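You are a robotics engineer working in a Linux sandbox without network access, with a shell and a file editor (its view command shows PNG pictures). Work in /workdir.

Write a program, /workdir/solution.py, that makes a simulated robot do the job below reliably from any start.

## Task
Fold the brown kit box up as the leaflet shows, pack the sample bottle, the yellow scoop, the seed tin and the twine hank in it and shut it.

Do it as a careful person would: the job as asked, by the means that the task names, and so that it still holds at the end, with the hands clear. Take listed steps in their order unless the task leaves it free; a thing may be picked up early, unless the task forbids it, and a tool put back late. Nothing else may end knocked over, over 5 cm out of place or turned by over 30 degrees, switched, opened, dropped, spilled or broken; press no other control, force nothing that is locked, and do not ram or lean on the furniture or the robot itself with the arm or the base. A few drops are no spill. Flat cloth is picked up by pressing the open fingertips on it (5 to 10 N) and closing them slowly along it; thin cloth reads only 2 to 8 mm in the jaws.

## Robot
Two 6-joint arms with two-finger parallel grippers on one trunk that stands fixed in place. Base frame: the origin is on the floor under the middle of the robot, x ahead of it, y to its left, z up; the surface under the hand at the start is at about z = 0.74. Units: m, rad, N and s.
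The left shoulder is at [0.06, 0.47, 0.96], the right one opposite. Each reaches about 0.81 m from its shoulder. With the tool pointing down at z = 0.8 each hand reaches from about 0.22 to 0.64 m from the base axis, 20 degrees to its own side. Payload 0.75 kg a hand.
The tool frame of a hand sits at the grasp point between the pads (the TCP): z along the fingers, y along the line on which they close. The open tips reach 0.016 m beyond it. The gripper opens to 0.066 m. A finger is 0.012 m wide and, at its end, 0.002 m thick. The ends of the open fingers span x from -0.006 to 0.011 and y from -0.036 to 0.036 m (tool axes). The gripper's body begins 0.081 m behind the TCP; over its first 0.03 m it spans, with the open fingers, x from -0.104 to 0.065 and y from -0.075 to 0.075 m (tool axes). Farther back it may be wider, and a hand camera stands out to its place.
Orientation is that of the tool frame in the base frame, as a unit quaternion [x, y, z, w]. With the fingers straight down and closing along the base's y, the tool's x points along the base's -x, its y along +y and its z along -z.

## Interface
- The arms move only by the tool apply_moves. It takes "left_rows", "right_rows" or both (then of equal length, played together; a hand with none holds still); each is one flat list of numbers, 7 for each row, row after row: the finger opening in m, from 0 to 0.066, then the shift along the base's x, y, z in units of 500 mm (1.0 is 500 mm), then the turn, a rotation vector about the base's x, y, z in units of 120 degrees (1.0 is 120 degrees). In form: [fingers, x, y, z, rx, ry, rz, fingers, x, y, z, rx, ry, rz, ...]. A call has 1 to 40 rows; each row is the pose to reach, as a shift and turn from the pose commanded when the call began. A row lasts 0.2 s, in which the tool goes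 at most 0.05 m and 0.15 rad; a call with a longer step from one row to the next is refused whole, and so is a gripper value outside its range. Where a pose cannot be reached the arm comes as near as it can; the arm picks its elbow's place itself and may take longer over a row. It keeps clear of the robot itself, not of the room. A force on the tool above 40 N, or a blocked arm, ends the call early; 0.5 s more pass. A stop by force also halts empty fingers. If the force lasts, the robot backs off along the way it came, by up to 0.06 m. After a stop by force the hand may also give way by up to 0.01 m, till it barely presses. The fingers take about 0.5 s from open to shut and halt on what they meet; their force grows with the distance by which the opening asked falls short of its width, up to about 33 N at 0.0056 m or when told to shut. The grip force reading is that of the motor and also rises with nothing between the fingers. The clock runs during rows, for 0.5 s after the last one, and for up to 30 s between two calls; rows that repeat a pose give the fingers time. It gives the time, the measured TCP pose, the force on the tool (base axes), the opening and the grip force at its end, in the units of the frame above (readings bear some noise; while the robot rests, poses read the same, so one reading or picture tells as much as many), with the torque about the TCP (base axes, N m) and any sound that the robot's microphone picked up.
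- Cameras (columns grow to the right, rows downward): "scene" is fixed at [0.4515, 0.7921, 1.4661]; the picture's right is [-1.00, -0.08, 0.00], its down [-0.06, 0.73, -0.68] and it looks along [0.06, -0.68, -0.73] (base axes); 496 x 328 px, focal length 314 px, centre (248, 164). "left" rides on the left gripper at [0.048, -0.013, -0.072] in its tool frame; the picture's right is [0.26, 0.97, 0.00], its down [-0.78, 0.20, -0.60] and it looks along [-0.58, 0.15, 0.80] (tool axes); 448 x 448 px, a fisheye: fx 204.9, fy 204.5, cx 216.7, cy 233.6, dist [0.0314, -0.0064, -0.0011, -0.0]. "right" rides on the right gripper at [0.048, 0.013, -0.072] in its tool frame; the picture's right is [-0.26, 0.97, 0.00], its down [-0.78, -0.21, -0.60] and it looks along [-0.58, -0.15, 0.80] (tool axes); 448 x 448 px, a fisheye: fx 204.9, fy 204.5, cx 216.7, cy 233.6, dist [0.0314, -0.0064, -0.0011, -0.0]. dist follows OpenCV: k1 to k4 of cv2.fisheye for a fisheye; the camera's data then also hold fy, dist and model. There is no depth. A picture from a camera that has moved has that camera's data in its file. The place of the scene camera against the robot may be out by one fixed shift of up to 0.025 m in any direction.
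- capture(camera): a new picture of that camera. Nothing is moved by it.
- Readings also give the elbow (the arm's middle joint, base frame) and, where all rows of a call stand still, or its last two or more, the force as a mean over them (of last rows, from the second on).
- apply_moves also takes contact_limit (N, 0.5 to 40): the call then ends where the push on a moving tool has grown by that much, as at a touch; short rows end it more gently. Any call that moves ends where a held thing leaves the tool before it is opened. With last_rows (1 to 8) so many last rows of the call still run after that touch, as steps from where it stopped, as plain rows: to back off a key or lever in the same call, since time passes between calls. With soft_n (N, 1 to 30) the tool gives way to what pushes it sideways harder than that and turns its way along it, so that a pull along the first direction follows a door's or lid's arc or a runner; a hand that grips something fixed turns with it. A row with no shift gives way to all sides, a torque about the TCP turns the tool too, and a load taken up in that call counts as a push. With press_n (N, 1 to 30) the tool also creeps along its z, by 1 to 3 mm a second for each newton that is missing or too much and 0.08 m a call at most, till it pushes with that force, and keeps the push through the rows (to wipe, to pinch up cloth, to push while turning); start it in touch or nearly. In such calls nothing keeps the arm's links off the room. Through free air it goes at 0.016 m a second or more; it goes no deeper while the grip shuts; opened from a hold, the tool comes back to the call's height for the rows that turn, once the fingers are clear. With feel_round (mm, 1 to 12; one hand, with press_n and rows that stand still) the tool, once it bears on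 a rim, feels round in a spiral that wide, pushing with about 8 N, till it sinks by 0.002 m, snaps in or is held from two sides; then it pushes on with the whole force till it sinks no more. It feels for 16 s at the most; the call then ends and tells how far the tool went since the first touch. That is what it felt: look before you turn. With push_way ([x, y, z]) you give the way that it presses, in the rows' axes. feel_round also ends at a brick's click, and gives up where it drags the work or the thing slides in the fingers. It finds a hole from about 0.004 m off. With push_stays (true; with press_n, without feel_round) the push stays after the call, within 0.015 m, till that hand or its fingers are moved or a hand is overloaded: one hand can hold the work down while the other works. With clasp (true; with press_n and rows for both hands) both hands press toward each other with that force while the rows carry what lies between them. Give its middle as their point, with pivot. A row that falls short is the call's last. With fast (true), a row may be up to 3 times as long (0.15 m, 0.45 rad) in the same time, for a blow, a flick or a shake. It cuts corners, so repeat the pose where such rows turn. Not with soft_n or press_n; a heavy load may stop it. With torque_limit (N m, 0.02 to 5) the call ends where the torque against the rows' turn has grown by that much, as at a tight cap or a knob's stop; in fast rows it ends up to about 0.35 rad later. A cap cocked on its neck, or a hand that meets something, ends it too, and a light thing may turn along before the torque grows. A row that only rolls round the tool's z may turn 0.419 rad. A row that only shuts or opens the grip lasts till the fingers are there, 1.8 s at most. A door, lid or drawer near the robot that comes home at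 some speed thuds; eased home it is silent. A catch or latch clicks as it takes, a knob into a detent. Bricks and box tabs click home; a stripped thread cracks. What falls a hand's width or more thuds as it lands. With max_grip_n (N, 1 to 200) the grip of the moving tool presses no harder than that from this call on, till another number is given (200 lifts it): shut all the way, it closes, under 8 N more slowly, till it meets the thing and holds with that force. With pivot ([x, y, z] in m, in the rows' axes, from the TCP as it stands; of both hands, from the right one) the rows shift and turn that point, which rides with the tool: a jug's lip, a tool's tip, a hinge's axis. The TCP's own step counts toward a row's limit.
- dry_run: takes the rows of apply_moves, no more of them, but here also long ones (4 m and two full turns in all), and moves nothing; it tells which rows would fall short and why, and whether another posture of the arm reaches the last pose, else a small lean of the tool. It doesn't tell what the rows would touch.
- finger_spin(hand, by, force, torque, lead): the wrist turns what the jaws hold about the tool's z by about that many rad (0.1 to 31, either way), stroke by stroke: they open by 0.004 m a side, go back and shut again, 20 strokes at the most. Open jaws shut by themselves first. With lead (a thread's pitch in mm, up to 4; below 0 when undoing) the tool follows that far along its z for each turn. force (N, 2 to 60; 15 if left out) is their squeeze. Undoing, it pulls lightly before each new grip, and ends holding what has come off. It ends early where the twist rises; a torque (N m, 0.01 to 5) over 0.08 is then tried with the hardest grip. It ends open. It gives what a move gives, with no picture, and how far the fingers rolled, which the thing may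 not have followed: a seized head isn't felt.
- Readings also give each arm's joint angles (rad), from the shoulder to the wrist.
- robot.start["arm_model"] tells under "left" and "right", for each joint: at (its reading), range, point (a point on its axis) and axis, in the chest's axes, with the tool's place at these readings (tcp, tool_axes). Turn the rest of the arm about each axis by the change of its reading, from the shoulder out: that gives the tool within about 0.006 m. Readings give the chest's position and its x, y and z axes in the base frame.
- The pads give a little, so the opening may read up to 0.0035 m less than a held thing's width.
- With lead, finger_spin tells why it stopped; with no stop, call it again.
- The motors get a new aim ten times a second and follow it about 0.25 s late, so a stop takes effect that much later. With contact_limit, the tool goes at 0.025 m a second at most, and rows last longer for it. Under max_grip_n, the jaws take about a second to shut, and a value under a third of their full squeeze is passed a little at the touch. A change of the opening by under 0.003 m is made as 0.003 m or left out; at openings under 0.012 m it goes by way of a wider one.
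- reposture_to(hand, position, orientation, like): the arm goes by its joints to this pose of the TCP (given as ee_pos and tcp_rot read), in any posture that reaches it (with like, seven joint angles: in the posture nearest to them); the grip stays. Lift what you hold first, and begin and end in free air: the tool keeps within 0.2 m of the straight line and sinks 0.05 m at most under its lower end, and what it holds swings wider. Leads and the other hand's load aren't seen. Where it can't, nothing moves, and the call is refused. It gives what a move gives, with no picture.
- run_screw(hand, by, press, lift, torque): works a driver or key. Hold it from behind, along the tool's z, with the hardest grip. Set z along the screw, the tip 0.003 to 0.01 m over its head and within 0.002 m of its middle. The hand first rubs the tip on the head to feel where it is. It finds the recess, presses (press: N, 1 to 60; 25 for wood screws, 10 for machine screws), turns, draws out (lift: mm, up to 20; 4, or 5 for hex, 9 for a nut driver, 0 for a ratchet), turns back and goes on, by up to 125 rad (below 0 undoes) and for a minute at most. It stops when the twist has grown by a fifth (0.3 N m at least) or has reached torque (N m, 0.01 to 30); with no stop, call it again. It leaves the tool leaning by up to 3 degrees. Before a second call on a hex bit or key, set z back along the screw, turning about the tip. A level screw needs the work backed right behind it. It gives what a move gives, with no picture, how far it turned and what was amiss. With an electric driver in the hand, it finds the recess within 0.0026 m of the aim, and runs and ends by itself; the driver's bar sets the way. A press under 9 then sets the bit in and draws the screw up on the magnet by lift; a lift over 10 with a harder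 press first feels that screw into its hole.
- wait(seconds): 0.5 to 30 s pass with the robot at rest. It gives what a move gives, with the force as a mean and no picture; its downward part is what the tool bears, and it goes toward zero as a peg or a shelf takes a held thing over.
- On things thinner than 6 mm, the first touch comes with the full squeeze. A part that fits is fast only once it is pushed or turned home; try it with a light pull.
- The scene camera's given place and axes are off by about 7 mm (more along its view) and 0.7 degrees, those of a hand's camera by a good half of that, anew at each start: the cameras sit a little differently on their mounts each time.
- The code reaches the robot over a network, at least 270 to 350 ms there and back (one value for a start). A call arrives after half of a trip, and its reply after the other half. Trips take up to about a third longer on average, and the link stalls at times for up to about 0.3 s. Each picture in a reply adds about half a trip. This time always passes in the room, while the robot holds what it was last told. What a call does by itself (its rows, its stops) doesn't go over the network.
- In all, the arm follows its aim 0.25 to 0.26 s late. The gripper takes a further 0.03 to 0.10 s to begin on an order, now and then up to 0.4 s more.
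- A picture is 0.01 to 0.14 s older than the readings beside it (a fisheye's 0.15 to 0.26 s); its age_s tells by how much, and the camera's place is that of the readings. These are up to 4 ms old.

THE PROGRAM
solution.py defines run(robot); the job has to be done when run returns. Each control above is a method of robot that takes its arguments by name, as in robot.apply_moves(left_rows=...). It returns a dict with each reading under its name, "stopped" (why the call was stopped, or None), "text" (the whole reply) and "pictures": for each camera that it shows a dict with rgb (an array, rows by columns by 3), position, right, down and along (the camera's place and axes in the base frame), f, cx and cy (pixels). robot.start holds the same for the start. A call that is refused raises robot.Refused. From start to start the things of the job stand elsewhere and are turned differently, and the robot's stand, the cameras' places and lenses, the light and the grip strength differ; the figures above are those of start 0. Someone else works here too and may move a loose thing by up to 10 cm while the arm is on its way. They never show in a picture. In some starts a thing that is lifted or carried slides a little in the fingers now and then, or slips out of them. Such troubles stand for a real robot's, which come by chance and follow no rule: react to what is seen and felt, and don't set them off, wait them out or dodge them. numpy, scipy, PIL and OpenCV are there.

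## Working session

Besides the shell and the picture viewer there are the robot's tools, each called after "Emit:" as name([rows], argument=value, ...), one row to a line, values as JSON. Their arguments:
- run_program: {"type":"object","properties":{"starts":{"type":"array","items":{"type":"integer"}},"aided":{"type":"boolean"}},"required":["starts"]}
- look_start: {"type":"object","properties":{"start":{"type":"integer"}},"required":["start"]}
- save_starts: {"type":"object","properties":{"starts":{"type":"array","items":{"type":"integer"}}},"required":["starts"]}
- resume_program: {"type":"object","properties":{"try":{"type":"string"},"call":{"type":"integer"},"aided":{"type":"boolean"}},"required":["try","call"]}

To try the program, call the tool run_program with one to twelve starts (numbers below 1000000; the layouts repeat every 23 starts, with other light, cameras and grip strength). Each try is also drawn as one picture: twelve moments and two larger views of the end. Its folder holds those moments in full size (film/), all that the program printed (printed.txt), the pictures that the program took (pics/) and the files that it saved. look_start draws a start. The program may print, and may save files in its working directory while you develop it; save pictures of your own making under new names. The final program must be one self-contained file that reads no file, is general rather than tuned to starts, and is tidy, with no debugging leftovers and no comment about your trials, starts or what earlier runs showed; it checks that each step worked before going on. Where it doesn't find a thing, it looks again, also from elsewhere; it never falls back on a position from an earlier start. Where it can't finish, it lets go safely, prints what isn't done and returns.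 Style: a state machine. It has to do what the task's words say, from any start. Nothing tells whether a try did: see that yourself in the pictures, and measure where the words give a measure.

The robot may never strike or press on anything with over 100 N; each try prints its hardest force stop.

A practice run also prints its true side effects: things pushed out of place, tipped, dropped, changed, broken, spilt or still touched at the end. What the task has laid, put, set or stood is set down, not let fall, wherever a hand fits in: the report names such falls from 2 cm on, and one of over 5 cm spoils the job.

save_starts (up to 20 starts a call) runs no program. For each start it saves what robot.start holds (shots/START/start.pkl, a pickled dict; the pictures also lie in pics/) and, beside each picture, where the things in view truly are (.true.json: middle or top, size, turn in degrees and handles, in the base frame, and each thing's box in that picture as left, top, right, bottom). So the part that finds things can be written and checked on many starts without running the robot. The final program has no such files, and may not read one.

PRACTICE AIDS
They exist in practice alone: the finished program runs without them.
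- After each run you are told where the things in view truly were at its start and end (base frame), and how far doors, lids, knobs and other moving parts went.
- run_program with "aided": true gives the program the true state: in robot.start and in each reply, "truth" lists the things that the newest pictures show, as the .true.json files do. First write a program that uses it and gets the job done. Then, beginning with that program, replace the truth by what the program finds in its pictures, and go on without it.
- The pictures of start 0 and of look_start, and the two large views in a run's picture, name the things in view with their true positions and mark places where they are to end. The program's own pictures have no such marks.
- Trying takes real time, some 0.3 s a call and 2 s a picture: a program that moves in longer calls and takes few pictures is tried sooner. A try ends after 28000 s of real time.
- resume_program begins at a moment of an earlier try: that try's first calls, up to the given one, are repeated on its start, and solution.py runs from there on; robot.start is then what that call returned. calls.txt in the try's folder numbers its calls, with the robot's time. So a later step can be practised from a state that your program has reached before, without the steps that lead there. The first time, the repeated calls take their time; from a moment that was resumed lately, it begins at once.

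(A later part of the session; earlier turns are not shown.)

```bash
cd /workdir && cat src/b_model.py
```

```text
# ------------------------------------------------------------------------------------------------ pictures
BLANK = (195, 175, 140)  # a colour between the table's and the board's, for what a picture does not show


def sample(image, pixels, order=1, outside=0):
    return map_coordinates(image, [pixels[..., 1], pixels[..., 0]], order=order, cval=outside)


class View:
    """A picture of a hand's fisheye camera, with the joints that its arm read and its place on the tool."""

    def __init__(self, arm, picture):
        self.arm, self.lens, self.rgb = arm, picture, picture['rgb']
        self.q = arm.read_joints()
        p, R = arm.forward(self.q)
        self.lever = R.T @ (np.array(picture['position']) * 1000 - p)
        self.axes = R.T @ np.array([picture['right'], picture['down'], picture['along']]).T
        smooth = cv2.GaussianBlur(self.rgb.astype(np.float32), (0, 0), 0.7)
        self.warm = np.log((smooth[..., 0] + 25) / (smooth[..., 2] + 25))
        self.light = np.log(smooth.sum(2) + 60)
        total = self.rgb.sum(2)
        dark = (total < np.clip(0.45 * np.percentile(total, 75), 130, 230)) & (self.warm < 0.42)
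        self.hidden = cv2.dilate(cv2.morphologyEx(np.uint8(dark), cv2.MORPH_OPEN, np.ones((8, 8))), np.ones((6, 6)))

    @cached_property
    def without_fingers(self):
        parts = cv2.connectedComponents(self.hidden)[1]
        fingers = np.isin(parts, np.r_[parts[-1], parts[:, 0], parts[:, -1]]) & (parts > 0)
        return np.where(fingers[..., None], np.uint8(BLANK), self.rgb)

    def project(self, points, camera):
        local = (points - camera[0]) @ camera[1]
        off = np.hypot(local[..., 0], local[..., 1])
        angle, k, lens = np.arctan2(off, local[..., 2]), self.lens['dist'], self.lens
        scale = angle * np.polyval([*k[::-1], 1], angle * angle) / np.maximum(off, 1e-9)
        return local[..., :2] * scale[..., None] * [lens['f'], lens['fy']] + [lens['cx'], lens['cy']]

    def normals(self, points, along, outward, camera):
        """Where points of edges show, and the edges' outward normals in the picture."""
        pixels = self.project(points, camera)
        normals = unit(self.project(points + along * 0.5, camera) - pixels)[:, ::-1] * [1, -1]
        facing = (normals * (self.project(points + outward * 0.5, camera) - pixels)).sum(1)
        return pixels, normals * np.sign(facing)[:, None]

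    def mount_error(self):
        """How far the camera sits off its given place, in the tool's axes, from where the open fingertips show."""
        fingers = np.array([[[1.4, -59.8, 16], [9.8, -33, 16], [-0.4, -33, 16], [-36.4, -46.1, 16]],
                            [[1.7, 68.9, 16], [9.8, 33, 16], [-0.4, 33, 16], [-32.1, 53.8, 16]]])
        edges = []
        for c in fingers * [1, -self.arm.side, 1]:
            c[:, 1] -= np.sign(c[1, 1]) * (OPEN - self.arm.gap) / 2
            for a, b, places in ((c[1], c[0], np.arange(1.5, 12)), (c[1], c[2], np.arange(2, 8.5, 0.6)),
                                 (c[2], c[3], np.arange(2, 14, 1.2))):
                along = unit(b - a)
                out = cross(along, UP) * np.sign(cross(along, UP) @ (a - c.mean(0)))
                edges += [(a + along * t, along, out) for t in places]
        points, along, out = np.array(edges).transpose(1, 0, 2)
        camera = self.lever, self.axes
        normals = self.normals(points, along, out, camera)[1]
        total = self.rgb.astype(float).sum(2)
        light, total = gaussian_filter(np.log(total + 30), 0.6), gaussian_filter(total, 0.5)
        grid = np.arange(-9, 9.1)
        errors = np.stack(np.meshgrid(grid, grid, grid * 1.6), -1).reshape(-1, 3) @ camera[1].T
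        pixels = self.project(points - errors[:, None], camera)
        contrast = sum((sample(light, pixels + d * normals) - sample(light, pixels - d * normals)).clip(-0.5, 0.7)
                       for d in (1, 2.5))
        error, across = errors[contrast.mean(1).argmax()], np.arange(-3, 3.01, 0.25)
        for _ in range(3):
            pixels = self.project(points - error, camera)
            profile = sample(total, pixels[:, None] + normals[:, None] * across[:, None])
            rise = np.gradient(profile, axis=1).clip(0) ** 2 + 1e-9
            seen = pixels + normals * (rise @ across / rise.sum(1))[:, None]
            error = least_squares(lambda e: ((self.project(points - e, camera) - seen) * normals).sum(1), error,
                                  loss='cauchy', f_scale=0.5).x
        return error


# ------------------------------------------------------------------------------------------------ the box
# Drawn flat about the middle of its base: x toward its right side, y toward the lid.
Panel = namedtuple('Panel', 'parent hinge out corners')
THICK = 3.0
AGAINST_TABLE, AGAINST_CARD, SLOT, FLUTES = range(4)  # the kinds of edge that show in a picture


def blank_panels():
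    def even(half):
        return half + [(-x, y) for x, y in half[::-1]]

    panels = {
        'base': Panel(None, (0, 0), (1, 0), even([(101.5, -66.5), (101.5, 66.5)])),
        'front': Panel('base', (0, -66.5), (0, -1), even([(102.8, -109.5), (102.8, -66.5)])),
        'top': Panel('front', (0, -109.5), (0, -1), even([(98.6, -116.5), (99, -109.5)])),
        'inner': Panel('top', (0, -116.5), (0, -1), even([(96.5, -156), (98.6, -116.5)])),
        'back': Panel('base', (0, 66.5), (0, 1), even([(102.5, 66.5), (102.5, 109.7)])),
        'lid': Panel('back', (0, 109.7), (0, 1), even([(96.6, 109.7), (96.6, 232.5)])),
        'flap': Panel('lid', (0, 232.5), (0, 1), even([(90, 232.5), (79.5, 267.5)]))}
    for sign, hand in ((1, 'right'), (-1, 'left')):
        for name, parent, hinge, out, corners in (
                ('side', 'base', (101.5, 0), (1, 0), [(101.5, -63.3), (145, -63.3), (145, 63.3), (101.5, 63.3)]),
                ('front ear', f'{hand} side', (123, -63.3), (0, -1),
                 [(104.5, -117), (133, -117), (143, -98), (143, -63.3), (104.5, -63.3)]),
                ('back ear', f'{hand} side', (123, 63.3), (0, 1),
                 [(104.5, 63.3), (143, 63.3), (143, 95), (133, 112), (104.5, 112)]),
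                ('wing', 'lid', (96.6, 185), (1, 0),
                 [(96.6, 113), (103, 116), (115, 128), (130.8, 155), (130.8, 214), (96.6, 226.5)])):
            panels[f'{hand} {name}'] = Panel(parent, (sign * hinge[0], hinge[1]), (sign * out[0], out[1]),
                                             [(sign * x, y) for x, y in corners][::sign])
    return panels


PANELS = blank_panels()
NUMBER = {name: k for k, name in enumerate(PANELS)}


def carried_by(name):
    """The numbers of a panel and of all that hang on it."""
    return [NUMBER[name]] + [k for child, panel in PANELS.items() if panel.parent == name for k in carried_by(child)]


def blank_outline():
    """Each panel's bounding planes, points along its edges, and points on its face; a point is a row of panel
    number, place, direction of the edge and kind."""
    planes, edges, faces = [], [], []
    for k, (name, panel) in enumerate(PANELS.items()):
        corners, bounds = np.array(panel.corners, float), [(0, 0, 1, THICK), (0, 0, -1, 0)]
        for a, b in zip(corners, np.roll(corners, -1, 0)):
            length, d = np.linalg.norm(b - a), unit(b - a)
            bounds.append((d[1], -d[0], 0, d[1] * a[0] - d[0] * a[1]))
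            fluted = abs(d[1]) > 0.85 and abs(a[0]) > (110 if ' ' in name else 102)
            for t in np.linspace(0, length, max(2, round(length / 4.5)) * 2 + 1)[1::2]:
                x, y = a + d * t
                on_tab = name == 'inner' and y < -155.9 and 36 < abs(x) < 76
                if 1.5 < t < length - 1.5 and (not on_tab or 42 < abs(x) < 70):
                    edges += [(k, x, y - 2.5 * on_tab, z, *d, 0, AGAINST_TABLE) for z in (0, THICK)]
                    edges += [(k, x, y, THICK / 2, *d, 0, FLUTES)] * int(fluted)
            for t in np.arange(9, length, 18):
                faces.append((k, *(a + d * t + np.array([-d[1], d[0]]) * (3 if name == 'top' else 7)), THICK))
        planes.append(np.array(bounds, float))
    edges += [(0, sign * x, -59.35, THICK / 2, 1, 0, 0, SLOT) for sign in (1, -1) for x in np.arange(40, 72, 3.5)]
    return planes, np.array(edges), np.array(faces)


PLANES, EDGES, FACES = blank_outline()


class Shape:
    """The blank with its creases bent to given angles."""

    def __init__(self, angles):
        frames = {None: (np.eye(3), np.zeros(3))}
        for (name, panel), angle in zip(PANELS.items(), angles):
            (R, t), hinge = frames[panel.parent], np.array([*panel.hinge, THICK / 2])
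            bend = turned(np.array([panel.out[1], -panel.out[0], 0]) * math.radians(angle))
            frames[name] = R @ bend, t + R @ (hinge - bend @ hinge)
        self.R, self.t = (np.array([frames[name][i] for name in PANELS]) for i in (0, 1))

    def directions(self, rows, vectors):
        return np.einsum('nij,nj->ni', self.R[rows[:, 0].astype(int)], vectors)

    def points(self, rows):
        return self.directions(rows, rows[:, 1:4]) + self.t[rows[:, 0].astype(int)]

    def cast(self, origin, rays):
        """How far each ray goes till it meets a panel, and which panel that is."""
        reach, met = np.full(len(rays), np.inf), np.full(len(rays), -1)
        for k, planes in enumerate(PLANES):
            normals = planes[:, :3] @ self.R[k].T
            slope = normals @ rays.T
            slope[abs(slope) < 1e-9] = 1e-9
            t = (planes[:, 3] + normals @ (self.t[k] - origin))[:, None] / slope
            enter = np.where(slope < 0, t, -np.inf).max(0)
            hit = (enter < np.where(slope > 0, t, np.inf).min(0)) & (enter > 0) & (enter < reach)
            reach[hit], met[hit] = enter[hit], k
        return reach, met


class Box:
    """A Kalman filter on the edges that the hand cameras see. Its state holds the box's place, tilt and yaw, the angle
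    of each crease, and for each arm the errors of its joints and a passing rest of error in the hand's place and turn."""
    CREASES = slice(6, 6 + len(PANELS))
    ARMS = {'left': np.arange(12) + CREASES.stop, 'right': np.arange(12, 24) + CREASES.stop}
    PASSING = np.array([1.7, 1.7, 1.5, 0.45, 0.45, 0.4])

    def __init__(self):
        self.x = np.r_[440, 260, TABLE, np.zeros(27 + len(PANELS))]
        self.P = np.diag(np.r_[15, 15, 0.2, 0.1, 0.1, 5, np.zeros(len(PANELS)),
                               [1.1, 0.6, 0.8, 2.5, 1.8, 1.8, *self.PASSING] * 2] ** 2)
        self.doubts = {}  # creases that have been worked since the last look, with the angles they may now have
        self.seen_from, self.loose = {}, np.arange(len(PANELS)) > 0

    def __getitem__(self, name):
        return self.x[6 + NUMBER[name]]

    @property
    def centre(self):
        return complex(*self.x[:2])

    @property
    def yaw(self):
        return self.x[5]

    def direction(self, v):
        return about_z(math.radians(self.yaw)) @ np.r_[v, 0][:3]

    def world(self, point):
        return np.r_[self.x[:2], TABLE] + self.direction(point)

    def local(self, point):
        return about_z(-math.radians(self.yaw)) @ (point - np.r_[self.x[:2], TABLE])

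    def rim(self):
        """Points all round the panels, in the box's own axes."""
        return Shape(self.x[self.CREASES]).points(EDGES[::10])

    def assume(self, index, value, spread):
        self.x[index], self.P[index, :], self.P[:, index] = value, 0, 0
        self.P[index, index] = np.square(spread)

    def loosen(self, index, spread):
        index = np.arange(len(self.x))[index]
        self.P[index, index] += np.square(spread)

    def doubt(self, name, low, high):
        """A crease may now lie anywhere in this range; for the inner wall, its own and the wall top's together."""
        angles = np.arange(low, high + 2, 3.5)
        if name != 'inner':
            self.doubts[name] = [{name: a} for a in angles]
            return
        top, inner = self['top'], self['inner']
        self.doubts[name] = [{'top': top + part * (a - top - inner), 'inner': inner + (1 - part) * (a - top - inner)}
                             for a in angles for part in (0, 1)]

    def lock(self, angles):
        """These creases are held by other panels from now on."""
        for name, angle in angles.items():
            self.assume(6 + NUMBER[name], angle, 0.5)
            self.loose[NUMBER[name]] = False

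    def moved(self, centre, yaw, spread):
        self.x[[0, 1, 5]] = centre.real, centre.imag, yaw
        self.loosen([0, 1, 5], [spread, spread, spread / 2])

    def errors(self, arm, x):
        own = x[self.ARMS[arm.name]]
        return np.radians(own[:6]), own[6:9], turned(np.radians(own[9:]))

    def eye(self, view, x):
        """The camera's place and axes in the base frame."""
        error, shift, twist = self.errors(view.arm, x)
        p, R = view.arm.forward(view.q + error)
        return p + shift + twist @ R @ view.lever, twist @ R @ view.axes

    def camera(self, view, x):
        """The camera's place and axes in the box's frame."""
        R = turned(np.radians([x[3], x[4], 0])) @ about_z(math.radians(x[5]))
        place, axes = self.eye(view, x)
        return R.T @ (place - x[:3]), R.T @ axes

    def edges(self, view, x):
        """The points of the outline that should show: their rows, pixels, normals and what lies behind them."""
        shape, camera = Shape(x[self.CREASES]), self.camera(view, x)
        points = shape.points(EDGES)
        clear = sample(view.hidden, view.project(points, camera), 0, 1) == 0
        rows, points = EDGES[clear], points[clear]
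        ray, along = points - camera[0], shape.directions(rows, rows[:, 4:7])
        distance, side = np.linalg.norm(ray, axis=1), unit(np.cross(ray, along))
        reach, met = (a.reshape(2, -1) for a in shape.cast(camera[0], unit(np.r_[ray - side * 0.4, ray + side * 0.4])))
        near, far, flip = reach.min(0), reach.max(0), reach[0] > reach[1]
        side[flip] *= -1
        seen = (np.where(flip, met[1], met[0]) == rows[:, 0]) & (abs(near - distance) < 3)
        beyond = shape.cast(camera[0], unit(ray + side * (1 + distance[:, None] * 0.022)))[0]
        facing = -(shape.directions(rows, np.cross(rows[:, 4:7], UP)) * ray).sum(1) / distance
        kind = np.select([(rows[:, 7] == SLOT) & (near > distance - 5),
                          (rows[:, 7] == FLUTES) & seen & (facing > np.maximum(0.4, distance / 210)), rows[:, 7] > 0,
                          seen & np.isinf(far) & np.isinf(beyond), seen & np.isfinite(far) & (far > distance + 7)],
                         [SLOT, FLUTES, -1, AGAINST_TABLE, AGAINST_CARD], -1)
        ok = (kind >= 0) & (ray @ camera[1][:, 2] > 0.3 * distance) & (abs((ray * along).sum(1)) < 0.97 * distance)
        return rows[ok], *view.normals(points[ok], along[ok], side[ok], camera), kind[ok]

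    @staticmethod
    def response(view, pixels, normals, kind, reach):
        """How much each place along the normals looks like the edge sought, from 0 to 1."""
        across = np.arange(-reach - 3, reach + 3.01, 0.5)
        line, along = pixels[:, None] + normals[:, None] * across[:, None], normals[:, None, ::-1] * [1, -1]
        warm, light = (sum(sample(image, line + along * d) for d in (-1.5, 0, 1.5)) / 3
                       for image in (view.warm, view.light))
        dark_line = np.minimum(light[:, :-12], light[:, 12:]) - light[:, 6:-6]
        strength = np.choose(kind[:, None], [(warm[:, 4:-8] - warm[:, 8:-4]) / 0.12,
                                             abs(light[:, 4:-8] - light[:, 8:-4]) / 0.2, dark_line / 0.25, 0]).clip(0)
        cut = kind == FLUTES
        run = np.array([sample(view.light, line[cut] + along[cut] * d) for d in np.arange(-6, 6.1, 1.5)])
        ripple = abs(run[:-2] + run[2:] - 2 * run[1:-1]).mean(0)
        strength[cut] = (gaussian_filter(ripple, (0, 3))[:, 6:-6] - 0.015).clip(0) / 0.05
        return across[6:-6], np.where(sample(view.hidden, line[:, 6:-6], 0, 1) > 0, 0, strength / (1 + strength))

    def evidence(self, views, x, reach):
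        """Grows with each edge that shows where this state puts it, and falls with each that does not."""
        total = 0
        for view in views:
            _, pixels, normals, kind = self.edges(view, x)
            if len(kind):
                found = self.response(view, pixels, normals, kind, reach)[1].max(1).clip(0, 0.55)
                total += (found - np.choose(kind, [0.28, 0.2, 0.2, 0.2])).sum()
        return total

    def matches(self, view, x, reach, skip):
        rows, pixels, normals, kind = self.edges(view, x)
        across, strength = self.response(view, pixels, normals, kind, reach)
        j = (strength * (1 - 0.3 * (across / reach) ** 2))[:, 1:-1].argmax(1) + 1
        before, best, after = (strength[np.arange(len(j)), j + d] for d in (-1, 0, 1))
        fine = np.clip(0.5 * (before - after) / np.minimum(before - 2 * best + after, -1e-9), -1, 1)
        weight = np.choose(kind, [1, 0.5, 1, 0.6]) * np.minimum(1, best * 2) * (best > 0.2) * ~np.isin(rows[:, 0], skip)
        return rows, pixels + normals * (across[j] + 0.5 * fine)[:, None], normals, weight, kind

    def update(self, views, reaches, skip=(), start=None):
        """Pulls the model's edges onto the pictures'; tells how many points fit, and what share of the sure ones."""
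        x, prior = (self.x if start is None else start).copy(), np.linalg.inv(self.P + 1e-6 * np.eye(len(self.x)))
        for reach in reaches:
            found = [self.matches(view, x, reach, skip) for view in views]

            def misses(state):
                shape = Shape(state[self.CREASES])
                return np.concatenate([((view.project(shape.points(rows), self.camera(view, state)) - seen)
                                        * normals).sum(1) for view, (rows, seen, normals, *_) in zip(views, found)])

            miss, step = misses(x), np.zeros(len(x))
            J = np.zeros((len(miss), len(x)))
            for i in np.concatenate([np.arange(self.CREASES.stop)] + [self.ARMS[view.arm.name] for view in views]):
                J[:, i] = (misses(x + 0.01 * (np.arange(len(x)) == i)) - miss) / 0.01
            weight, kind = (np.concatenate([own[i] for own in found]) for i in (3, 4))
            for scale in np.repeat(np.maximum([reach / 2, reach / 4, reach / 7], [0.8, 0.6, 0.5]), 3):
                w = weight / (1 + ((miss + J @ step) / scale) ** 2) / max(scale, 1) ** 2
                information = prior + J.T @ (J * w[:, None])
                step = np.linalg.solve(information, prior @ (self.x - x) - J.T @ (w * miss))
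            x += step
        self.x, self.P = x, np.linalg.inv(information)
        fits, sure = (abs(miss + J @ step) < 1.2) & (weight > 0), kind != AGAINST_CARD
        return int(fits.sum()), (fits[sure].sum() + 3) / (sure.sum() + 5)

    def places_like(self, view, reach, turn, step):
        """The few places and yaws, within reach and turn of the present one, where the box best covers card colour."""
        inside = Shape(self.x[self.CREASES]).points(FACES)
        plan = np.zeros((140, 140), np.uint8)
        for k, panel in enumerate(PANELS.values()):
            corners = Shape(self.x[self.CREASES]).points(np.array([(k, *c, 0) for c in panel.corners]))
            cv2.fillConvexPoly(plan, np.int32(np.round(corners[:, :2] / 5 + 70)), 1)
        ring = np.argwhere(cv2.dilate(plan, np.ones((7, 7))) > cv2.dilate(plan, np.ones((3, 3))))[::7, ::-1]
        points = np.r_[inside, np.c_[(ring - 70) * 5, np.zeros(len(ring))]]
        vote = np.r_[np.ones(len(inside)), -np.ones(len(ring))]
        warm = view.warm[view.hidden == 0]
        card = np.clip((view.warm - np.clip(np.percentile(warm, 3), -0.2, 0.3) - 0.3) / 0.12, -1, 1) * (view.hidden == 0)
        grid = np.arange(-reach, reach + 1, step)
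        centres, scores = (self.centre + grid + 1j * grid[:, None]).ravel(), []
        yaws = self.yaw + np.arange(-turn, turn + 0.1, step / 2.5)
        for yaw in yaws:
            flat = centres[:, None] + spin(yaw) * (points[:, 0] + 1j * points[:, 1])
            world = np.stack([flat.real, flat.imag, np.broadcast_to(points[:, 2] + TABLE, flat.shape)], -1)
            scores.append(sample(card, view.project(world, self.eye(view, self.x)), 0) @ vote)
        scores, best = np.array(scores), []
        for _ in range(3):
            i, j = np.unravel_index(scores.argmax(), scores.shape)
            best.append((centres[j], yaws[i]))
            scores[np.ix_(abs(wrap(yaws - yaws[i])) < step * 2, abs(centres - centres[j]) < step * 4)] = -np.inf
        return best

    def likely(self, views, choices, count):
        """The states in which the best few, unlike choices for some creases are taken."""
        states = np.tile(self.x, (len(choices), 1))
        for state, choice in zip(states, choices):
            state[[6 + NUMBER[name] for name in choice]] = list(choice.values())
        scores = [self.evidence(views, state, 3) - 0.01 * abs(state - self.x).sum() for state in states]
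        best = []
        for state in states[np.argsort(scores)[::-1]]:
            if all(abs(state - other).max() > 8 for other in best):
                best.append(state)
        return best[:count]

    def fit(self, views):
        """Fits the panels that were left alone, then tries the doubted creases through their ranges and fits all."""
        if not self.doubts:
            quality = self.update(views, (14, 9, 6, 4, 2.5, 2))
            return [(self.evidence(views, self.x, 1.5), *quality, self.x, self.P)]
        first, *others = self.doubts.values()
        doubted = {name: value for choices in self.doubts.values() for name, value in choices[len(choices) // 2].items()}
        for name, value in doubted.items():
            self.assume(6 + NUMBER[name], value, 8)
        x, P, results = self.x.copy(), self.P.copy(), []
        self.update(views, (14, 8, 4), [k for name in doubted for k in carried_by(name)])
        for self.x in self.likely(views, first, 3):
            for choices in others:
                self.x = self.likely(views, choices, 1)[0]
            start, self.P = self.x, P
            self.x = np.r_[x[:6], start[self.CREASES], x[self.CREASES.stop:]]
            quality = self.update(views, (7, 5, 4, 3, 2.5, 2), start=start)
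            results.append((self.evidence(views, self.x, 1.5), *quality, self.x, self.P))
        return results

    def drift(self, views, rocking):
        """What may have changed unnoticed since the last look."""
        self.loosen([0, 1, 5], [2, 2, 1])
        self.assume([2, 3, 4], [TABLE, 0, 0], [4, 3, 3] if rocking else [0.3, 0.2, 0.2])
        self.loosen(self.CREASES, self.loose * np.where(abs(self.x[self.CREASES]) > 3, 2, 0.3))
        for view in views:
            joints, passing = np.split(self.ARMS[view.arm.name], 2)
            stays = np.ones(len(self.x))
            stays[passing] = left = math.exp(-0.15 - 2 * abs(view.q - self.seen_from.get(view.arm, view.q)).max())
            self.x, self.P = self.x * stays, self.P * np.outer(stays, stays)
            self.loosen(passing, self.PASSING * math.sqrt(1 - left ** 2))
            self.loosen(joints, 0.04)
            self.seen_from[view.arm] = view.q

    def observe(self, views, search, rocking=False):
        """Brings the state up to date. Where the edges don't fit, the box is looked for within the search's reach."""
        self.drift(views, rocking)
        x, P, results = self.x, self.P, []

        def attempt(place):
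            self.x, self.P = x.copy(), P.copy()
            if place:
                self.moved(*place, 5)
            results.extend(self.fit(views))
            results.sort(key=lambda result: -result[0])
            self.x, self.P = x, P
            return results[0][1] >= 25 and results[0][2] > 0.7

        if not attempt(None):
            any(attempt(place) for place in self.places_like(views[0], *search))
        _, count, share, x, P = results[0]
        if count < 12 or share < 0.5:
            raise Lost('the box does not show where it should')
        self.x, self.P, self.doubts = x, P, {}
```

```bash
cd /workdir && cat src/c_cell.py
```

```text
# ------------------------------------------------------------------------------------------------ the work place
NEARBY, ANYWHERE = (24, 10, 4), (130, 50, 10)  # searches for the box: reach, turn and step
INNER, MIDDLE, OUTER = -1, 0, 1

# Where on the box the right hand holds it down, leaning by how much and reaching how far, and where the box then lies.
Hold = namedtuple('Hold', 'spot tilt reach centre yaw')
BY_FLAP, BY_RIDGE = Hold((0, 250, 3), 38, 712, 440 + 345j, 156), Hold((30, -63, 46), 44, 692, 380 + 205j, -16)


class Section:
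    """The upright plane across a crease, in which the jaws close: u runs outward from the crease, and z up. The
    camera's side of the hand faces one way or the other along the crease; a tilt leans the hand's top inward."""

    def __init__(self, at, out, facing, centre, yaw):
        self.at, self.local_out, self.facing = at, out, facing
        self.place(centre, yaw)

    def place(self, centre, yaw):
        origin, out = centre + spin(yaw) * complex(*self.at), spin(yaw) * complex(*self.local_out)
        self.origin, self.out = np.array([origin.real, origin.imag, TABLE]), np.array([out.real, out.imag, 0])
        self.along = cross(UP, self.out) * self.facing

    def follow(self, box):
        self.place(box.centre, box.yaw)

    def aim(self, point, tilt, gap, tip=INNER, grip=None, down=0, inward=0, rows=1, bear=None):
        """Puts a fingertip on the point (u, z) when the jaws are `gap` apart, and pushes with it, or with the point
        `bear` between the two tips."""
        R = tool_axes(self.along, self.out * sin(tilt) - UP * cos(tilt))
        on, through = (TIPS + [0, self.facing * side * gap / 2, 0] for side in (tip, tip if bear is None else bear))
        return aim_at(self.origin + self.out * point[0] + UP * point[1], R, on, gap if grip is None else grip, rows,
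                      -UP * down - self.out * inward, through)

    def tips(self, arm):
        """Where the inner and the outer fingertip are."""
        return [np.array([(p - self.origin) @ self.out, p[2] - self.origin[2]]) for p in arm.fingertips()[::self.facing]]

    def tilt(self, arm):
        z = arm.pose()[1][:, 2]
        return bearing((-z[2], z @ self.out))


class Cell(Rig):
    """The robot together with what it knows of the things before it."""

    def __init__(self, robot):
        super().__init__(robot)
        self.box, self.board, self.mounts = Box(), None, {}

    def view(self, arm):
        view = View(arm, self.robot.capture(camera=arm.name)['pictures'][arm.name])
        if arm not in self.mounts:
            self.mounts[arm] = view.mount_error()
        view.lever = view.lever + self.mounts[arm]
        return view

    def look(self, *arms, search=NEARBY, rocking=False):
        self.box.observe([self.view(arm) for arm in arms], search, rocking)
        for arm in arms:
            arm.correct(*self.box.errors(arm, self.box.x))

    def headroom(self):
        """The height at which a hand passes over the box."""
        return TABLE + max(85, self.box.rim()[:, 2].max() + 38)

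    def clear_height(self, arm):
        """The same, but lower for a hand that is on the near side of the lid."""
        behind = self.box.local(arm.aim.p)[1] > 60 and arm is self.left
        return self.headroom() if behind else TABLE + 95

    def off_board(self, points):
        """How far points lie outside the goods board; under 0 on it."""
        local = (points - self.board.centre) / spin(self.board.yaw)
        return np.maximum(abs(local.real) - 125, abs(local.imag) - 95)

    def section(self, at, out, path):
        """The section of a crease, facing the way in which the left hand best follows a path on it."""
        return self.left.easiest([Section(at, out, facing, self.box.centre, self.box.yaw) for facing in (1, -1)], path)

    def approach(self, arm, aim):
        """Goes to an aim that is worked out from the box's place, looks, and goes again if the box is elsewhere."""
        for _ in range(3):
            arm.travel(aim(), self.headroom())
            self.look(arm)
            if np.linalg.norm(aim().p - arm.aim.p) < 20:
                return
        raise Trouble('the box does not stay where it is')

    def lookout(self, arm, centre):
        """A pose high up, from which a hand's camera has a good view of a place."""
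        way = centre - complex(*arm.shoulder[:2])
        spot = complex(*arm.shoulder[:2]) + way / abs(way) * np.clip(abs(way) - 40, 300, 480)
        height = max(930, self.headroom() if arm is self.left else 0)
        return Aim(np.array([spot.real, spot.imag, height]), about_z(np.angle(way)) @ DOWNWARD, OPEN)

    def overlook(self, arm, centre):
        aim = self.lookout(arm, centre)
        arm.travel(aim, aim.p[2])

    def take_over(self, arm):
        """Gets the other hand out of the way, if it is near the middle."""
        other = self.left if arm is self.right else self.right
        if other.aim.p[1] * -other.side < 290:
            self.park(other)

    def survey(self, search=ANYWHERE):
        """Finds the box from high above, from up to three places."""
        box, left = self.box, self.left
        middle = box.centre + spin(box.yaw) * 40j
        for aside in (0, -50 + 80j, 40 - 70j):
            self.overlook(left, middle + aside)
            try:
                box.loosen([0, 1, 5], [8, 8, 4])
                return self.look(left, search=search)
            except Lost:
                for name in list(PANELS)[1:]:
                    if box[name] > 10 and box.loose[NUMBER[name]] and name != 'top' and name not in box.doubts:
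                        box.loosen([6 + NUMBER[name]], 8)
        raise Lost('the box is not to be found')

    def park(self, arm):
        self.rise(arm)
        arm.reposture(Aim(np.array([330, -310 * arm.side, max(970, self.headroom() + 20)]), DOWNWARD))

    def rise(self, arm):
        """Lets go and lifts a hand clear; a slanting hand rights itself on the way as far as it has to."""
        if arm is self.right:
            self.pin = None
        p, R = arm.aim.p, arm.aim.R
        upright = turned(cross(R[:, 2], -UP) * 0.3) @ R
        back = unit((arm.shoulder - p) * [1, 1, 0])
        for way in ([Aim(p, R, min(OPEN, arm.gap + 22), 4), Aim(np.r_[p[:2], max(p[2], self.headroom())], R)],
                    [Aim(p + UP * 15, R, min(OPEN, arm.gap + 22), 3),
                     Aim(np.r_[(p + back * 40)[:2], max(p[2], self.headroom())], upright)]):
            if arm.margin(way) > -0.06:
                with suppress(Trouble):
                    return arm.go(*way, HOLD, speed=16, grip_n=FULL_GRIP)
        arm.reposture(self.lookout(arm, complex(*p[:2])))

    # The right hand holds the card down, leaning toward its shoulder for reach.
    def slanted(self, point, tilt, down=0, up=0, rows=1):
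        away = unit((point - self.right.shoulder) * [1, 1, 0])
        R = tool_axes(-away * cos(tilt) - UP * sin(tilt), away * sin(tilt) - UP * cos(tilt))
        return aim_at(point + UP * up, R, TIPS + [5.1, 0, 0], 30, rows, -UP * down)

    def hold_down(self, hold):
        right, box, spot, tilt = self.right, self.box, hold.spot, hold.tilt
        if self.pin and np.linalg.norm(self.pin.p - self.slanted(box.world(spot), tilt).p) < 30:
            return
        self.let_go()
        self.bring(*self.station(hold))
        self.take_over(right)
        if right not in self.mounts:
            right.go(Aim(grip=OPEN))
            self.view(right)
        right.reposture(self.slanted(box.world(spot), tilt, up=70))
        right.go(self.slanted(box.world(spot), tilt, up=40), HOLD)
        self.look(right)
        point = box.world(spot)
        pin = self.slanted(point, tilt, down=19, rows=4)
        right.go(self.slanted(point, tilt, up=40), self.slanted(point, tilt), pin, Aim(rows=3), speed=12)
        self.pin = pin
        if np.linalg.norm(right.pose()[0] - pin.p) > 16:
            self.let_go()
            raise Trouble('the right hand missed the card')

    def let_go(self):
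        if self.pin:
            self.right.go(self.pin._replace(load=np.zeros(6)))
            self.park(self.right)

    # Moving the box to where the hands can work on it.
    def has_room(self, centres, yaws):
        rim = self.box.rim()[::2]
        points = centres[:, None] + spin(yaws)[:, None] * (rim[:, 0] + 1j * rim[:, 1])
        return ((points.real.max(1) < 660) & (points.real.min(1) > 200) & (points.imag.min(1) > 20)
                & (self.off_board(points).min(1) > 14))

    def drag(self, to):
        """Slides the flat blank under two fingertips."""
        left, box = self.left, self.box
        cut = self.section((0, 0), (1, 0), lambda cut: [cut.aim((0, 3), 0, 40, MIDDLE)])

        def touch(z, **how):
            cut.follow(box)
            return cut.aim((0, z), 0, 40, MIDDLE, **how)

        self.approach(left, lambda: touch(45))
        press, way = touch(3, down=8, rows=2), np.array([(to - box.centre).real, (to - box.centre).imag, 0])
        left.go(touch(15), touch(3), press, press._replace(p=press.p + way + unit(way) * 8), HOLD, speed=16)
        left.go(Aim(press.p + way, press.R, rows=2), Aim(press.p + way + UP * 70, press.R, OPEN), HOLD)
        box.moved(to, box.yaw, 8)
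        self.look(left)

    def sweep(self, to, yaw):
        """The places by which the box slides and turns to a new one, keeping off the board and the far side."""
        box, rim = self.box, self.box.rim()
        rim = rim[:, 0] + 1j * rim[:, 1]
        start, end = box.centre + spin(box.yaw) * 50j, to + spin(yaw) * 50j
        places = []
        for f in np.linspace(0, 1, max(3, int(abs(yaw - box.yaw) / 10), int(abs(to - box.centre) / 25)) + 1):
            turn = box.yaw + (yaw - box.yaw) * f
            centre = start + (end - start) * f - spin(turn) * 50j
            if 0 < f < 1:
                centre -= max(0, (centre + spin(turn) * rim).real.max() - 660)
                while self.off_board(centre + spin(turn) * rim).min() < 14:
                    centre += 5j
            places.append((centre, turn))
        return places

    def plan_carry(self, to, yaw):
        """The side wall to take the box by, as a function that gives the hand's aims, and the places on the way."""
        places, plans = self.sweep(to, yaw), []
        deep = 20 if self.box.loose[NUMBER['front']] else 28
        for name, facing, lean in product(SIDES, (1, -1), (0.7, 0.2)):
            def hold(place, up, gap, rows=1, panel=PANELS[name], facing=facing, angle=self.box[name], lean=lean):
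                cut = Section((panel.hinge[0], 25), panel.out, facing, *place)
                return cut.aim(heading(angle) * (deep + up) + [0, 1.5], (angle - 90) * lean, gap, MIDDLE, rows=rows)
            if self.box[name] > 60:
                path = [hold(places[0], 42, 0), *(hold(place, 0, 0) for place in places), hold(places[-1], 42, 0)]
                if min(aim.p[0] for aim in path) > 280 and self.left.margin(path) > 0.08:
                    rolls = [self.left.joints_for(aim)[5] for aim in (path[0], path[-1])]
                    plans.append((max(np.abs(rolls)) + 0.3 * abs(rolls[0] - self.left.q[5]) - lean, hold))
        return (min(plans, key=lambda plan: plan[0])[1], places) if plans else None

    def carry(self, hold, places):
        left, box = self.left, self.box
        self.approach(left, lambda: hold((box.centre, box.yaw), 42, 36))
        here = box.centre, box.yaw
        if abs(box.centre - places[0][0]) > 30:
            raise Trouble('the box has been moved')
        left.go(hold(here, 0, 36), hold(here, 0, 0, 3), HOLD, speed=12)
        if not 0.5 < left.gap < 6:
            raise Trouble('the side wall is not in the jaws')
        box.moved(*places[-1], 6)
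        left.go(hold(here, 0, 0, 2), *(hold(place, 0, 0) for place in places[1:]), Aim(rows=1),
                hold(places[-1], 0, 36, 3), hold(places[-1], 42, 36), HOLD, speed=22)
        self.look(left)

    def bring(self, to, yaw):
        """Slides the box to a place, turning it by way of another where the wrist cannot do it at once."""
        box = self.box
        for _ in range(4):
            turn = wrap(yaw - box.yaw)
            if abs(turn) < 6 and abs(box.centre - to) < 14:
                return
            self.let_go()
            turns = turn, turn - math.copysign(360, turn)
            stages = [(to, t) for t in turns] + [(complex(x, y), t / 2) for t in turns
                                                 for x in (440, 400, 480) for y in (360, 320, 400)]
            plan = next(filter(None, (self.plan_carry(centre, box.yaw + t) for centre, t in stages)), None)
            if plan is None:
                break
            self.carry(*plan)
        raise Trouble('the box cannot be brought into place')

    def station(self, hold):
        """The free place nearest to a hold's own at which the right hand reaches its spot."""
        x, y, turn = (a.ravel() for a in np.meshgrid(np.arange(-30, 61, 10), np.arange(-20, 91, 5), np.arange(-15, 16, 5)))
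        centres, yaws = hold.centre + x + 1j * y, hold.yaw + turn
        reach = abs(centres + spin(yaws) * complex(*hold.spot[:2]) - complex(*self.right.shoulder[:2]))
        cost = np.hypot(x, y) + 2 * abs(turn) + 4 * (reach - hold.reach).clip(0) + 1e3 * ~self.has_room(centres, yaws)
        return centres[cost.argmin()], yaws[cost.argmin()]
```

```bash
cd /workdir && sed -n 1,290p src/d_fold.py
```

```text
# ------------------------------------------------------------------------------------------------ folding
SIDES, WINGS = ('right side', 'left side'), ('right wing', 'left wing')
FRONT_EARS, BACK_EARS = ('right front ear', 'left front ear'), ('right back ear', 'left back ear')

# A fold's crease and length; the squeeze, the inward push and the angle to bend it to, each for the first lift and
# for later ones; the angle that it should keep, and how far from the crease the fingertip presses at most.
Fold = namedtuple('Fold', 'hinge out length squeeze inward end keep far')
FOLDS = {'inner': Fold((0, -109.5), (0, -1), 46.5, (12, 9), (12, 8), (55, 60), 16, 20),
         'front': Fold((0, -66.5), (0, -1), 46, (11, 9), (11, 7), (42, 88), 35, 26),
         'flap': Fold((30, 232.5), (0, 1), 35, (14, 7), (13, 7), (46, 92), 36, 40),
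         **{n: Fold(PANELS[n].hinge, PANELS[n].out, 43.5, (10.5, 6), (7, 6), (42, 140), 62, 26) for n in SIDES},
         **{n: Fold(PANELS[n].hinge, PANELS[n].out, 34.2, (11, 6), (7, 6), (42, 164), 85, 38) for n in WINGS}}
PP = dict(gap=44, depth=23, end=102, N=21, N2=18, N3=15, w=0.0006, b=0.3)


def bend(box, name):
    """A fold's angle; the inner wall's counts with that of the narrow wall top on which it hangs."""
    return box[name] + (box['top'] if name == 'inner' else 0)


def kept(angle):
    """The angle that a crease springs back to."""
    return max(0, 0.58 * angle - 6.5)


def stepped(openings, last):
    """The jaws only make steps of over 3 mm, so an opening is kept till the next differs by that much."""
    out = []
    for opening in openings:
        last = opening if abs(opening - last) > 3.1 else last
        out.append(last)
    return out


def pinch_reach(cut):
    return [cut.aim((-u, z), tilt, gap) for u, z, tilt, gap in
            ((18, 60, 0, 66), (18, 3, -3, 66), (18, 3, 18, 58), (22, 3, 34, 48), (45, 3, 50, 28))]


def ease(cell, centres, yaws, name):
    """How well the left arm works at a fold, for boxes at these places: up to 1, and under 0 where it cannot."""
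    fold, shoulder = FOLDS[name], complex(*cell.left.shoulder[:2])
    hinge, out = centres + spin(yaws) * complex(*fold.hinge), spin(yaws) * complex(*fold.out)
    edge, wrist, radius = hinge + out * (fold.length + 4), hinge - out * 170, abs(hinge - shoulder)
    across = np.degrees(abs(np.angle(out / (hinge - shoulder))))
    return np.min([(radius - 300) / 90, (560 - radius) / 70, (hinge.real - 310) / 20, (545 - hinge.imag) / 20,
                   (across - 52) / 35, 0.3 + (165 - across) / 45, (edge.real - 305) / 15, (545 - edge.imag) / 15,
                   (575 - abs(wrist - shoulder)) / 70, (abs(wrist - shoulder) - 240) / 50, (wrist.real - 270) / 30,
                   (660 - wrist.real) / 30, np.ones_like(radius)], 0)


def arrange(cell, names):
    """Moves the box, if need be, to where one of these folds can be worked well, and tells which."""
    box = cell.box
    has_wall = max(box[side] for side in SIDES) > 60

    def margin(name, centre, yaw):
        cuts = (Section(*FOLDS[name][:2], facing, centre, yaw) for facing in (1, -1))
        return max(cell.left.margin(pinch_reach(cut)) for cut in cuts)

    x, y, turn = (a.ravel() for a in np.meshgrid(np.arange(330, 570, 10), np.arange(160, 530, 10),
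                                                 np.arange(-175, 176, 5) if has_wall else 0))
    centres, yaws = np.r_[box.centre, x + 1j * y], box.yaw + np.r_[0, turn]
    eases = np.array([ease(cell, centres, yaws, name) for name in names])
    merit = eases.max(0) + 0.3 * (eases.min(0) > 0.6) - abs(yaws - box.yaw) / 600 - abs(centres - box.centre) / 1000
    merit[0] += 0.4 if has_wall or max(box[side] for side in SIDES) < 8 else 1
    order = np.argsort(-merit)[:12000]
    order = order[(order == 0) | cell.has_room(centres[order], yaws[order])]
    for k in [*order[:150], *order[150:6000:15], 0]:
        name = names[eases[:, k].argmax()]
        if margin(name, centres[k], yaws[k]) < (0.14 if k else 0.06):
            continue
        if k and has_wall:
            plan = cell.plan_carry(centres[k], yaws[k])
            if plan is None:
                continue
            cell.carry(*plan)
        elif k:
            cell.drag(centres[k])
        return name
    raise Trouble('no place where the fold can be reached')


class Pinch:
    """Folds a panel up with the left hand: one fingertip presses on the card inside the crease, the other finger
    bites the panel's edge, and the hand rolls about the first."""
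    Row = namedtuple('Row', 'angle tilt gap')
    FLAT = 9
    skews = {}  # for each fold, how much more the hand seems to be tilted than it is

    def __init__(self, cell, name):
        self.cell, self.hand, self.box, self.name, self.fold = cell, cell.left, cell.box, name, FOLDS[name]
        self.cut = cell.section(*self.fold[:2], pinch_reach)
        self.depth, self.tilt, self.skew, self.rows = 0, 0, self.skews.get(name.replace('front', 'inner'), 0), []

    @property
    def angle(self):
        return bend(self.box, self.name)

    def outline(self, angle):
        """The panel's outer face; the front wall's includes the wall top."""
        links = [(43, angle), (7, angle + self.box['top'])] if self.name == 'front' else [(self.fold.length, angle)]
        joint, points = np.array([0, 1.5]), []
        for length, a in links:
            points += [joint + heading(a) * s + heading(a - 90) * 1.5 for s in np.linspace(0, length, int(length) + 2)]
            joint = joint + heading(a) * length
        return np.array(points)

    def room(self, far):
        return min(OPEN - 2.7 - self.outline(min(self.angle, 90))[:, 0].max(), far)

    def row(self, angle, tilt):
        face = self.outline(angle) + [self.depth, -3]
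        touched = face @ heading(tilt + 90) > -0.3
        touched[-1] = True
        return self.Row(angle, tilt, (face @ heading(tilt))[touched].max())

    def lean(self, angle, bite):
        """The tilt at which the panel's edge lies so far up the outer finger."""
        edge = self.outline(min(angle, 110))[-1] + [self.depth, -3]
        tilt = bearing(edge) - math.degrees(math.asin(min(bite / np.linalg.norm(edge), 1))) + max(0, angle - 110) * 0.6
        return min(tilt, 50, max(12, bearing(self.outline(angle)[-10] + [self.depth, -3])) if angle > 100 else 50)

    def aim(self, tilt, gap, z=3, **how):
        return self.cut.aim((-self.depth, z), tilt + self.skew, gap, **how)

    def level(self, gap):
        """The tilt at which the outer fingertip just clears the table while the inner one stands on the card."""
        return -math.degrees((THICK - 0.45) / gap)

    def hover(self, far):
        hand, box = self.hand, self.box

        def above():
            self.cut.follow(box)
            self.depth, height = self.room(far), max(25, self.outline(self.angle)[-1, 1] + 15)
            if self.name == 'front':
                edge = wall_point(box['front'], box['top'], box['inner'], 42)
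                self.depth, height = min(self.depth, 58 - max(edge[0], 0)), max(edge[1] + 25, 70)
            return self.aim(0, OPEN, height)

        self.cell.approach(hand, above)
        way = [above(), self.aim(0, OPEN, 9 + 21 * sin(self.angle) * (self.name == 'front'))]
        self.depth = self.room(far)
        hand.go(*way, self.aim(0, OPEN, 8, rows=1 + 3 * (self.name == 'front')), speed=14)

    def land(self, far):
        self.cut.follow(self.box)
        self.depth, self.tilt, self.rows = self.room(far), self.level(OPEN) + 1.2, []
        self.hand.go(self.aim(self.tilt, OPEN, 8), self.aim(self.tilt, OPEN), self.aim(self.tilt, OPEN, down=16, rows=2),
                     HOLD, speed=8)
        self.cell.look(self.hand)
        self.cut.follow(self.box)
        u, z = self.cut.tips(self.hand)[0]
        if abs(z - 3) > 6 or u > -5:
            raise Trouble('the fingertip missed the card')
        self.depth = -u
        self.anchor(OPEN)

    def anchor(self, gap):
        """Takes the inner fingertip's place as the pivot. Where it has drifted, it has taken the box along."""
        hand, cut, before = self.hand, self.cut, self.cut.origin
        tip = hand.fingertips()[::cut.facing][0]
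        hand.displace(tip - hand.aim.p - hand.aim.R @ (TIPS - [0, cut.facing * gap / 2, 0]))
        cut.origin = tip + cut.out * self.depth - UP * THICK
        if self.rows and not self.cell.pin:
            self.box.moved(self.box.centre + complex(*(cut.origin - before)[:2]), self.box.yaw, 3)

    def rock(self, tip, span):
        """Stands on one fingertip, and tells how high that seems to be."""
        point = (-self.depth, THICK) if tip == INNER else (OPEN - self.depth, 0)
        self.hand.go(self.cut.aim(point, self.skew + self.level(OPEN) - tip * span, OPEN, tip, down=14, rows=3), HOLD)
        return self.cut.tips(self.hand)[tip == OUTER][1], self.cut.tilt(self.hand)

    def feel_table(self):
        """Rocks from the card to the table: the heights at which the fingertips touch tell the hand's true tilt."""
        for span in (1.4,) if self.name in self.skews else (4, 1.2):
            rise, turn = np.subtract(self.rock(OUTER, span), self.rock(INNER, span))
            self.skew = self.skews[self.name] = math.degrees((rise + THICK) / (OPEN + 170 * math.radians(turn)))

    def bite(self):
        """Shuts on the edge of a panel that lies nearly flat, as low down as can be. Tells whether it has hold."""
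        hand, fold, edge = self.hand, self.fold, self.outline(max(self.angle, 0))[:, 0].max()
        gap = min(self.depth + edge, OPEN - 3.1)
        if self.name != 'front':
            self.feel_table()
            hand.go(self.aim(self.level(gap), gap, down=PP['N'], inward=fold.inward[0], rows=2), HOLD)
            self.tilt = 2 * self.level(gap) + self.skew - self.cut.tilt(hand)
        hand.go(self.aim(self.tilt, gap, down=PP['N'], inward=fold.inward[0]), Aim(grip=gap - 9), HOLD, grip_n=fold.squeeze[0])
        if hand.squeeze < 0.6 * fold.squeeze[0] or hand.gap - edge < 1:
            return False
        self.depth = hand.gap - edge + 1
        self.anchor(hand.gap + 1)
        return True

    def roll_up(self, start, angles):
        """Rolls through these angles, the jaws asked to shut further than the panel lets them."""
        fold, (first, bite, extra) = self.fold, start
        rows = [self.row(a, self.lean(a, bite + np.clip((a - 55) * 0.12, 0, max(0, 14 - bite)))
                         + extra * max(0, 1 - (a - first) / 70)) for a in angles]
        deep = first > self.FLAT
        grips = stepped([min(row.gap - (np.interp(row.angle, [65, 100], [6, 3]) if deep else 11), self.hand.aim.grip)
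                         for row in rows], self.hand.aim.grip)
        downs = np.interp(angles, [20, 55, 90], [PP['N'], PP['N2'], PP['N3']])
        aims = [self.aim(row.tilt, row.gap, grip=grip, down=down, inward=np.interp(row.angle, [130, 160], [fold.inward[deep], 1.5]))
                for row, grip, down in zip(rows, grips, downs)]
        self.hand.go(aims[0], *([Aim(rows=3)] if deep and not self.rows else []), *aims[1:], grip_n=fold.squeeze[deep])
        self.rows += rows
        self.anchor(rows[-1].gap)

    def lift(self):
        """Bends the panel as far as its bite allows: a flat one only so far that it can be taken deeper next time."""
        first = max(0, float(self.angle))
        bite = self.outline(first)[-1, 1]
        start = first, bite, max(self.tilt - self.lean(first, bite), -20) if first < 60 else 0
        end = self.fold.end[first > self.FLAT]
        angles = [first - 2.5 * (first > 12)]
        while angles[-1] < end:
            angles.append(min(end, angles[-1] + (2.5 if angles[-1] < min(first + 25, 50) else 4.5 if angles[-1] < 70 else 7)))
        for stage in np.split(angles[1:], np.searchsorted(angles[1:], [a for a in (22, 56, 85, 115) if first + 8 < a < end - 12])):
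            self.roll_up(start, stage)
            if first <= self.FLAT and self.hand.squeeze < 3 and stage[-1] < end:
                self.rows = []
                break
        return first > self.FLAT

    def lower(self, again=False):
        """Lets the panel back slowly, for one that snaps back loses its fold; then opens."""
        tilt, gap = self.cut.tilt(self.hand) - self.skew, self.hand.gap
        rows = [row for row in self.rows if not self.hand.unsure or row.tilt < tilt - 1]
        rest = kept(rows[-1].angle) if rows else 0
        rows = [row for row in rows[-2::-1] if row.angle > rest - 2]
        rows = [row for k, row in enumerate(rows) if row.angle > 70 or row.angle < rest + 8 or k % 2]
        grips = stepped([max(row.gap - 3, gap - 4) for row in rows], self.hand.aim.grip)
        way = [self.aim(row.tilt, row.gap, grip=grip, down=10, inward=np.clip((row.angle - rest) / 4, 0, 2.5))
               for row, grip in zip(rows, grips)]
        tilt, gap = rows[-1][1:] if rows else (tilt, gap)
        level = self.level(OPEN)
        self.box.doubt(self.name, 0 if rest < 70 else 10, max(rest + 20, self.angle + 5))
        self.box.loosen([0, 1, 5], [4, 4, 2])
        try:
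            self.hand.go(*way, self.aim(tilt, gap, grip=gap + 5, down=4, rows=2),
                         self.aim(max(level, tilt - 8), min(OPEN, gap + 16), 6, rows=2),
                         self.aim(level, OPEN, 8, rows=2), *([HOLD] if rest < 30 else []), grip_n=FULL_GRIP)
        except Stopped:
            if again:
                raise
            self.lower(again=True)

    def leave(self):
        height = self.outline(90)[-1, 1] + 18 + 42 * (self.name == 'front')
        self.hand.go(self.aim(0, OPEN, height), self.cut.aim((-55, height + 65), 0, OPEN, MIDDLE), HOLD, speed=35)
        self.cell.look(self.hand)

    def fold_up(self):
        self.hover(self.fold.far)
        for _ in range(6):
            self.land(self.fold.far)
            if self.angle <= self.FLAT and not self.bite():
                gap = self.hand.gap
                self.hand.go(self.aim(self.tilt, gap, grip=gap + 3, rows=2), self.aim(self.tilt, gap, 9, grip=gap + 3),
                             self.aim(0, OPEN, 9, rows=2), grip_n=FULL_GRIP)
                continue
            try:
                done = self.lift()
            except Stopped:
                done = True
            self.lower()
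            if done or self.hand.unsure:
                break
            self.cell.look(self.hand)
            if self.angle > self.fold.keep + 3:
                break
        self.leave()

    def press_flat(self, peak, hardest):
        """Bends a side wall right over and presses it down to this angle, so that it springs back only till upright.
        That takes a firm push near its edge, for its ears stand on the card and have to give way."""
        hand, cut = self.hand, self.cut
        self.hover(55)
        self.land(55)
        first, lever = self.angle, min(40, 0.82 * self.depth)

        def pressed(angle):
            tip = heading(angle) * lever + heading(angle - 90) * 1.5 + [self.depth, -4]
            return self.Row(angle, bearing(tip), np.linalg.norm(tip))

        def follow(rows, downs, bear):
```

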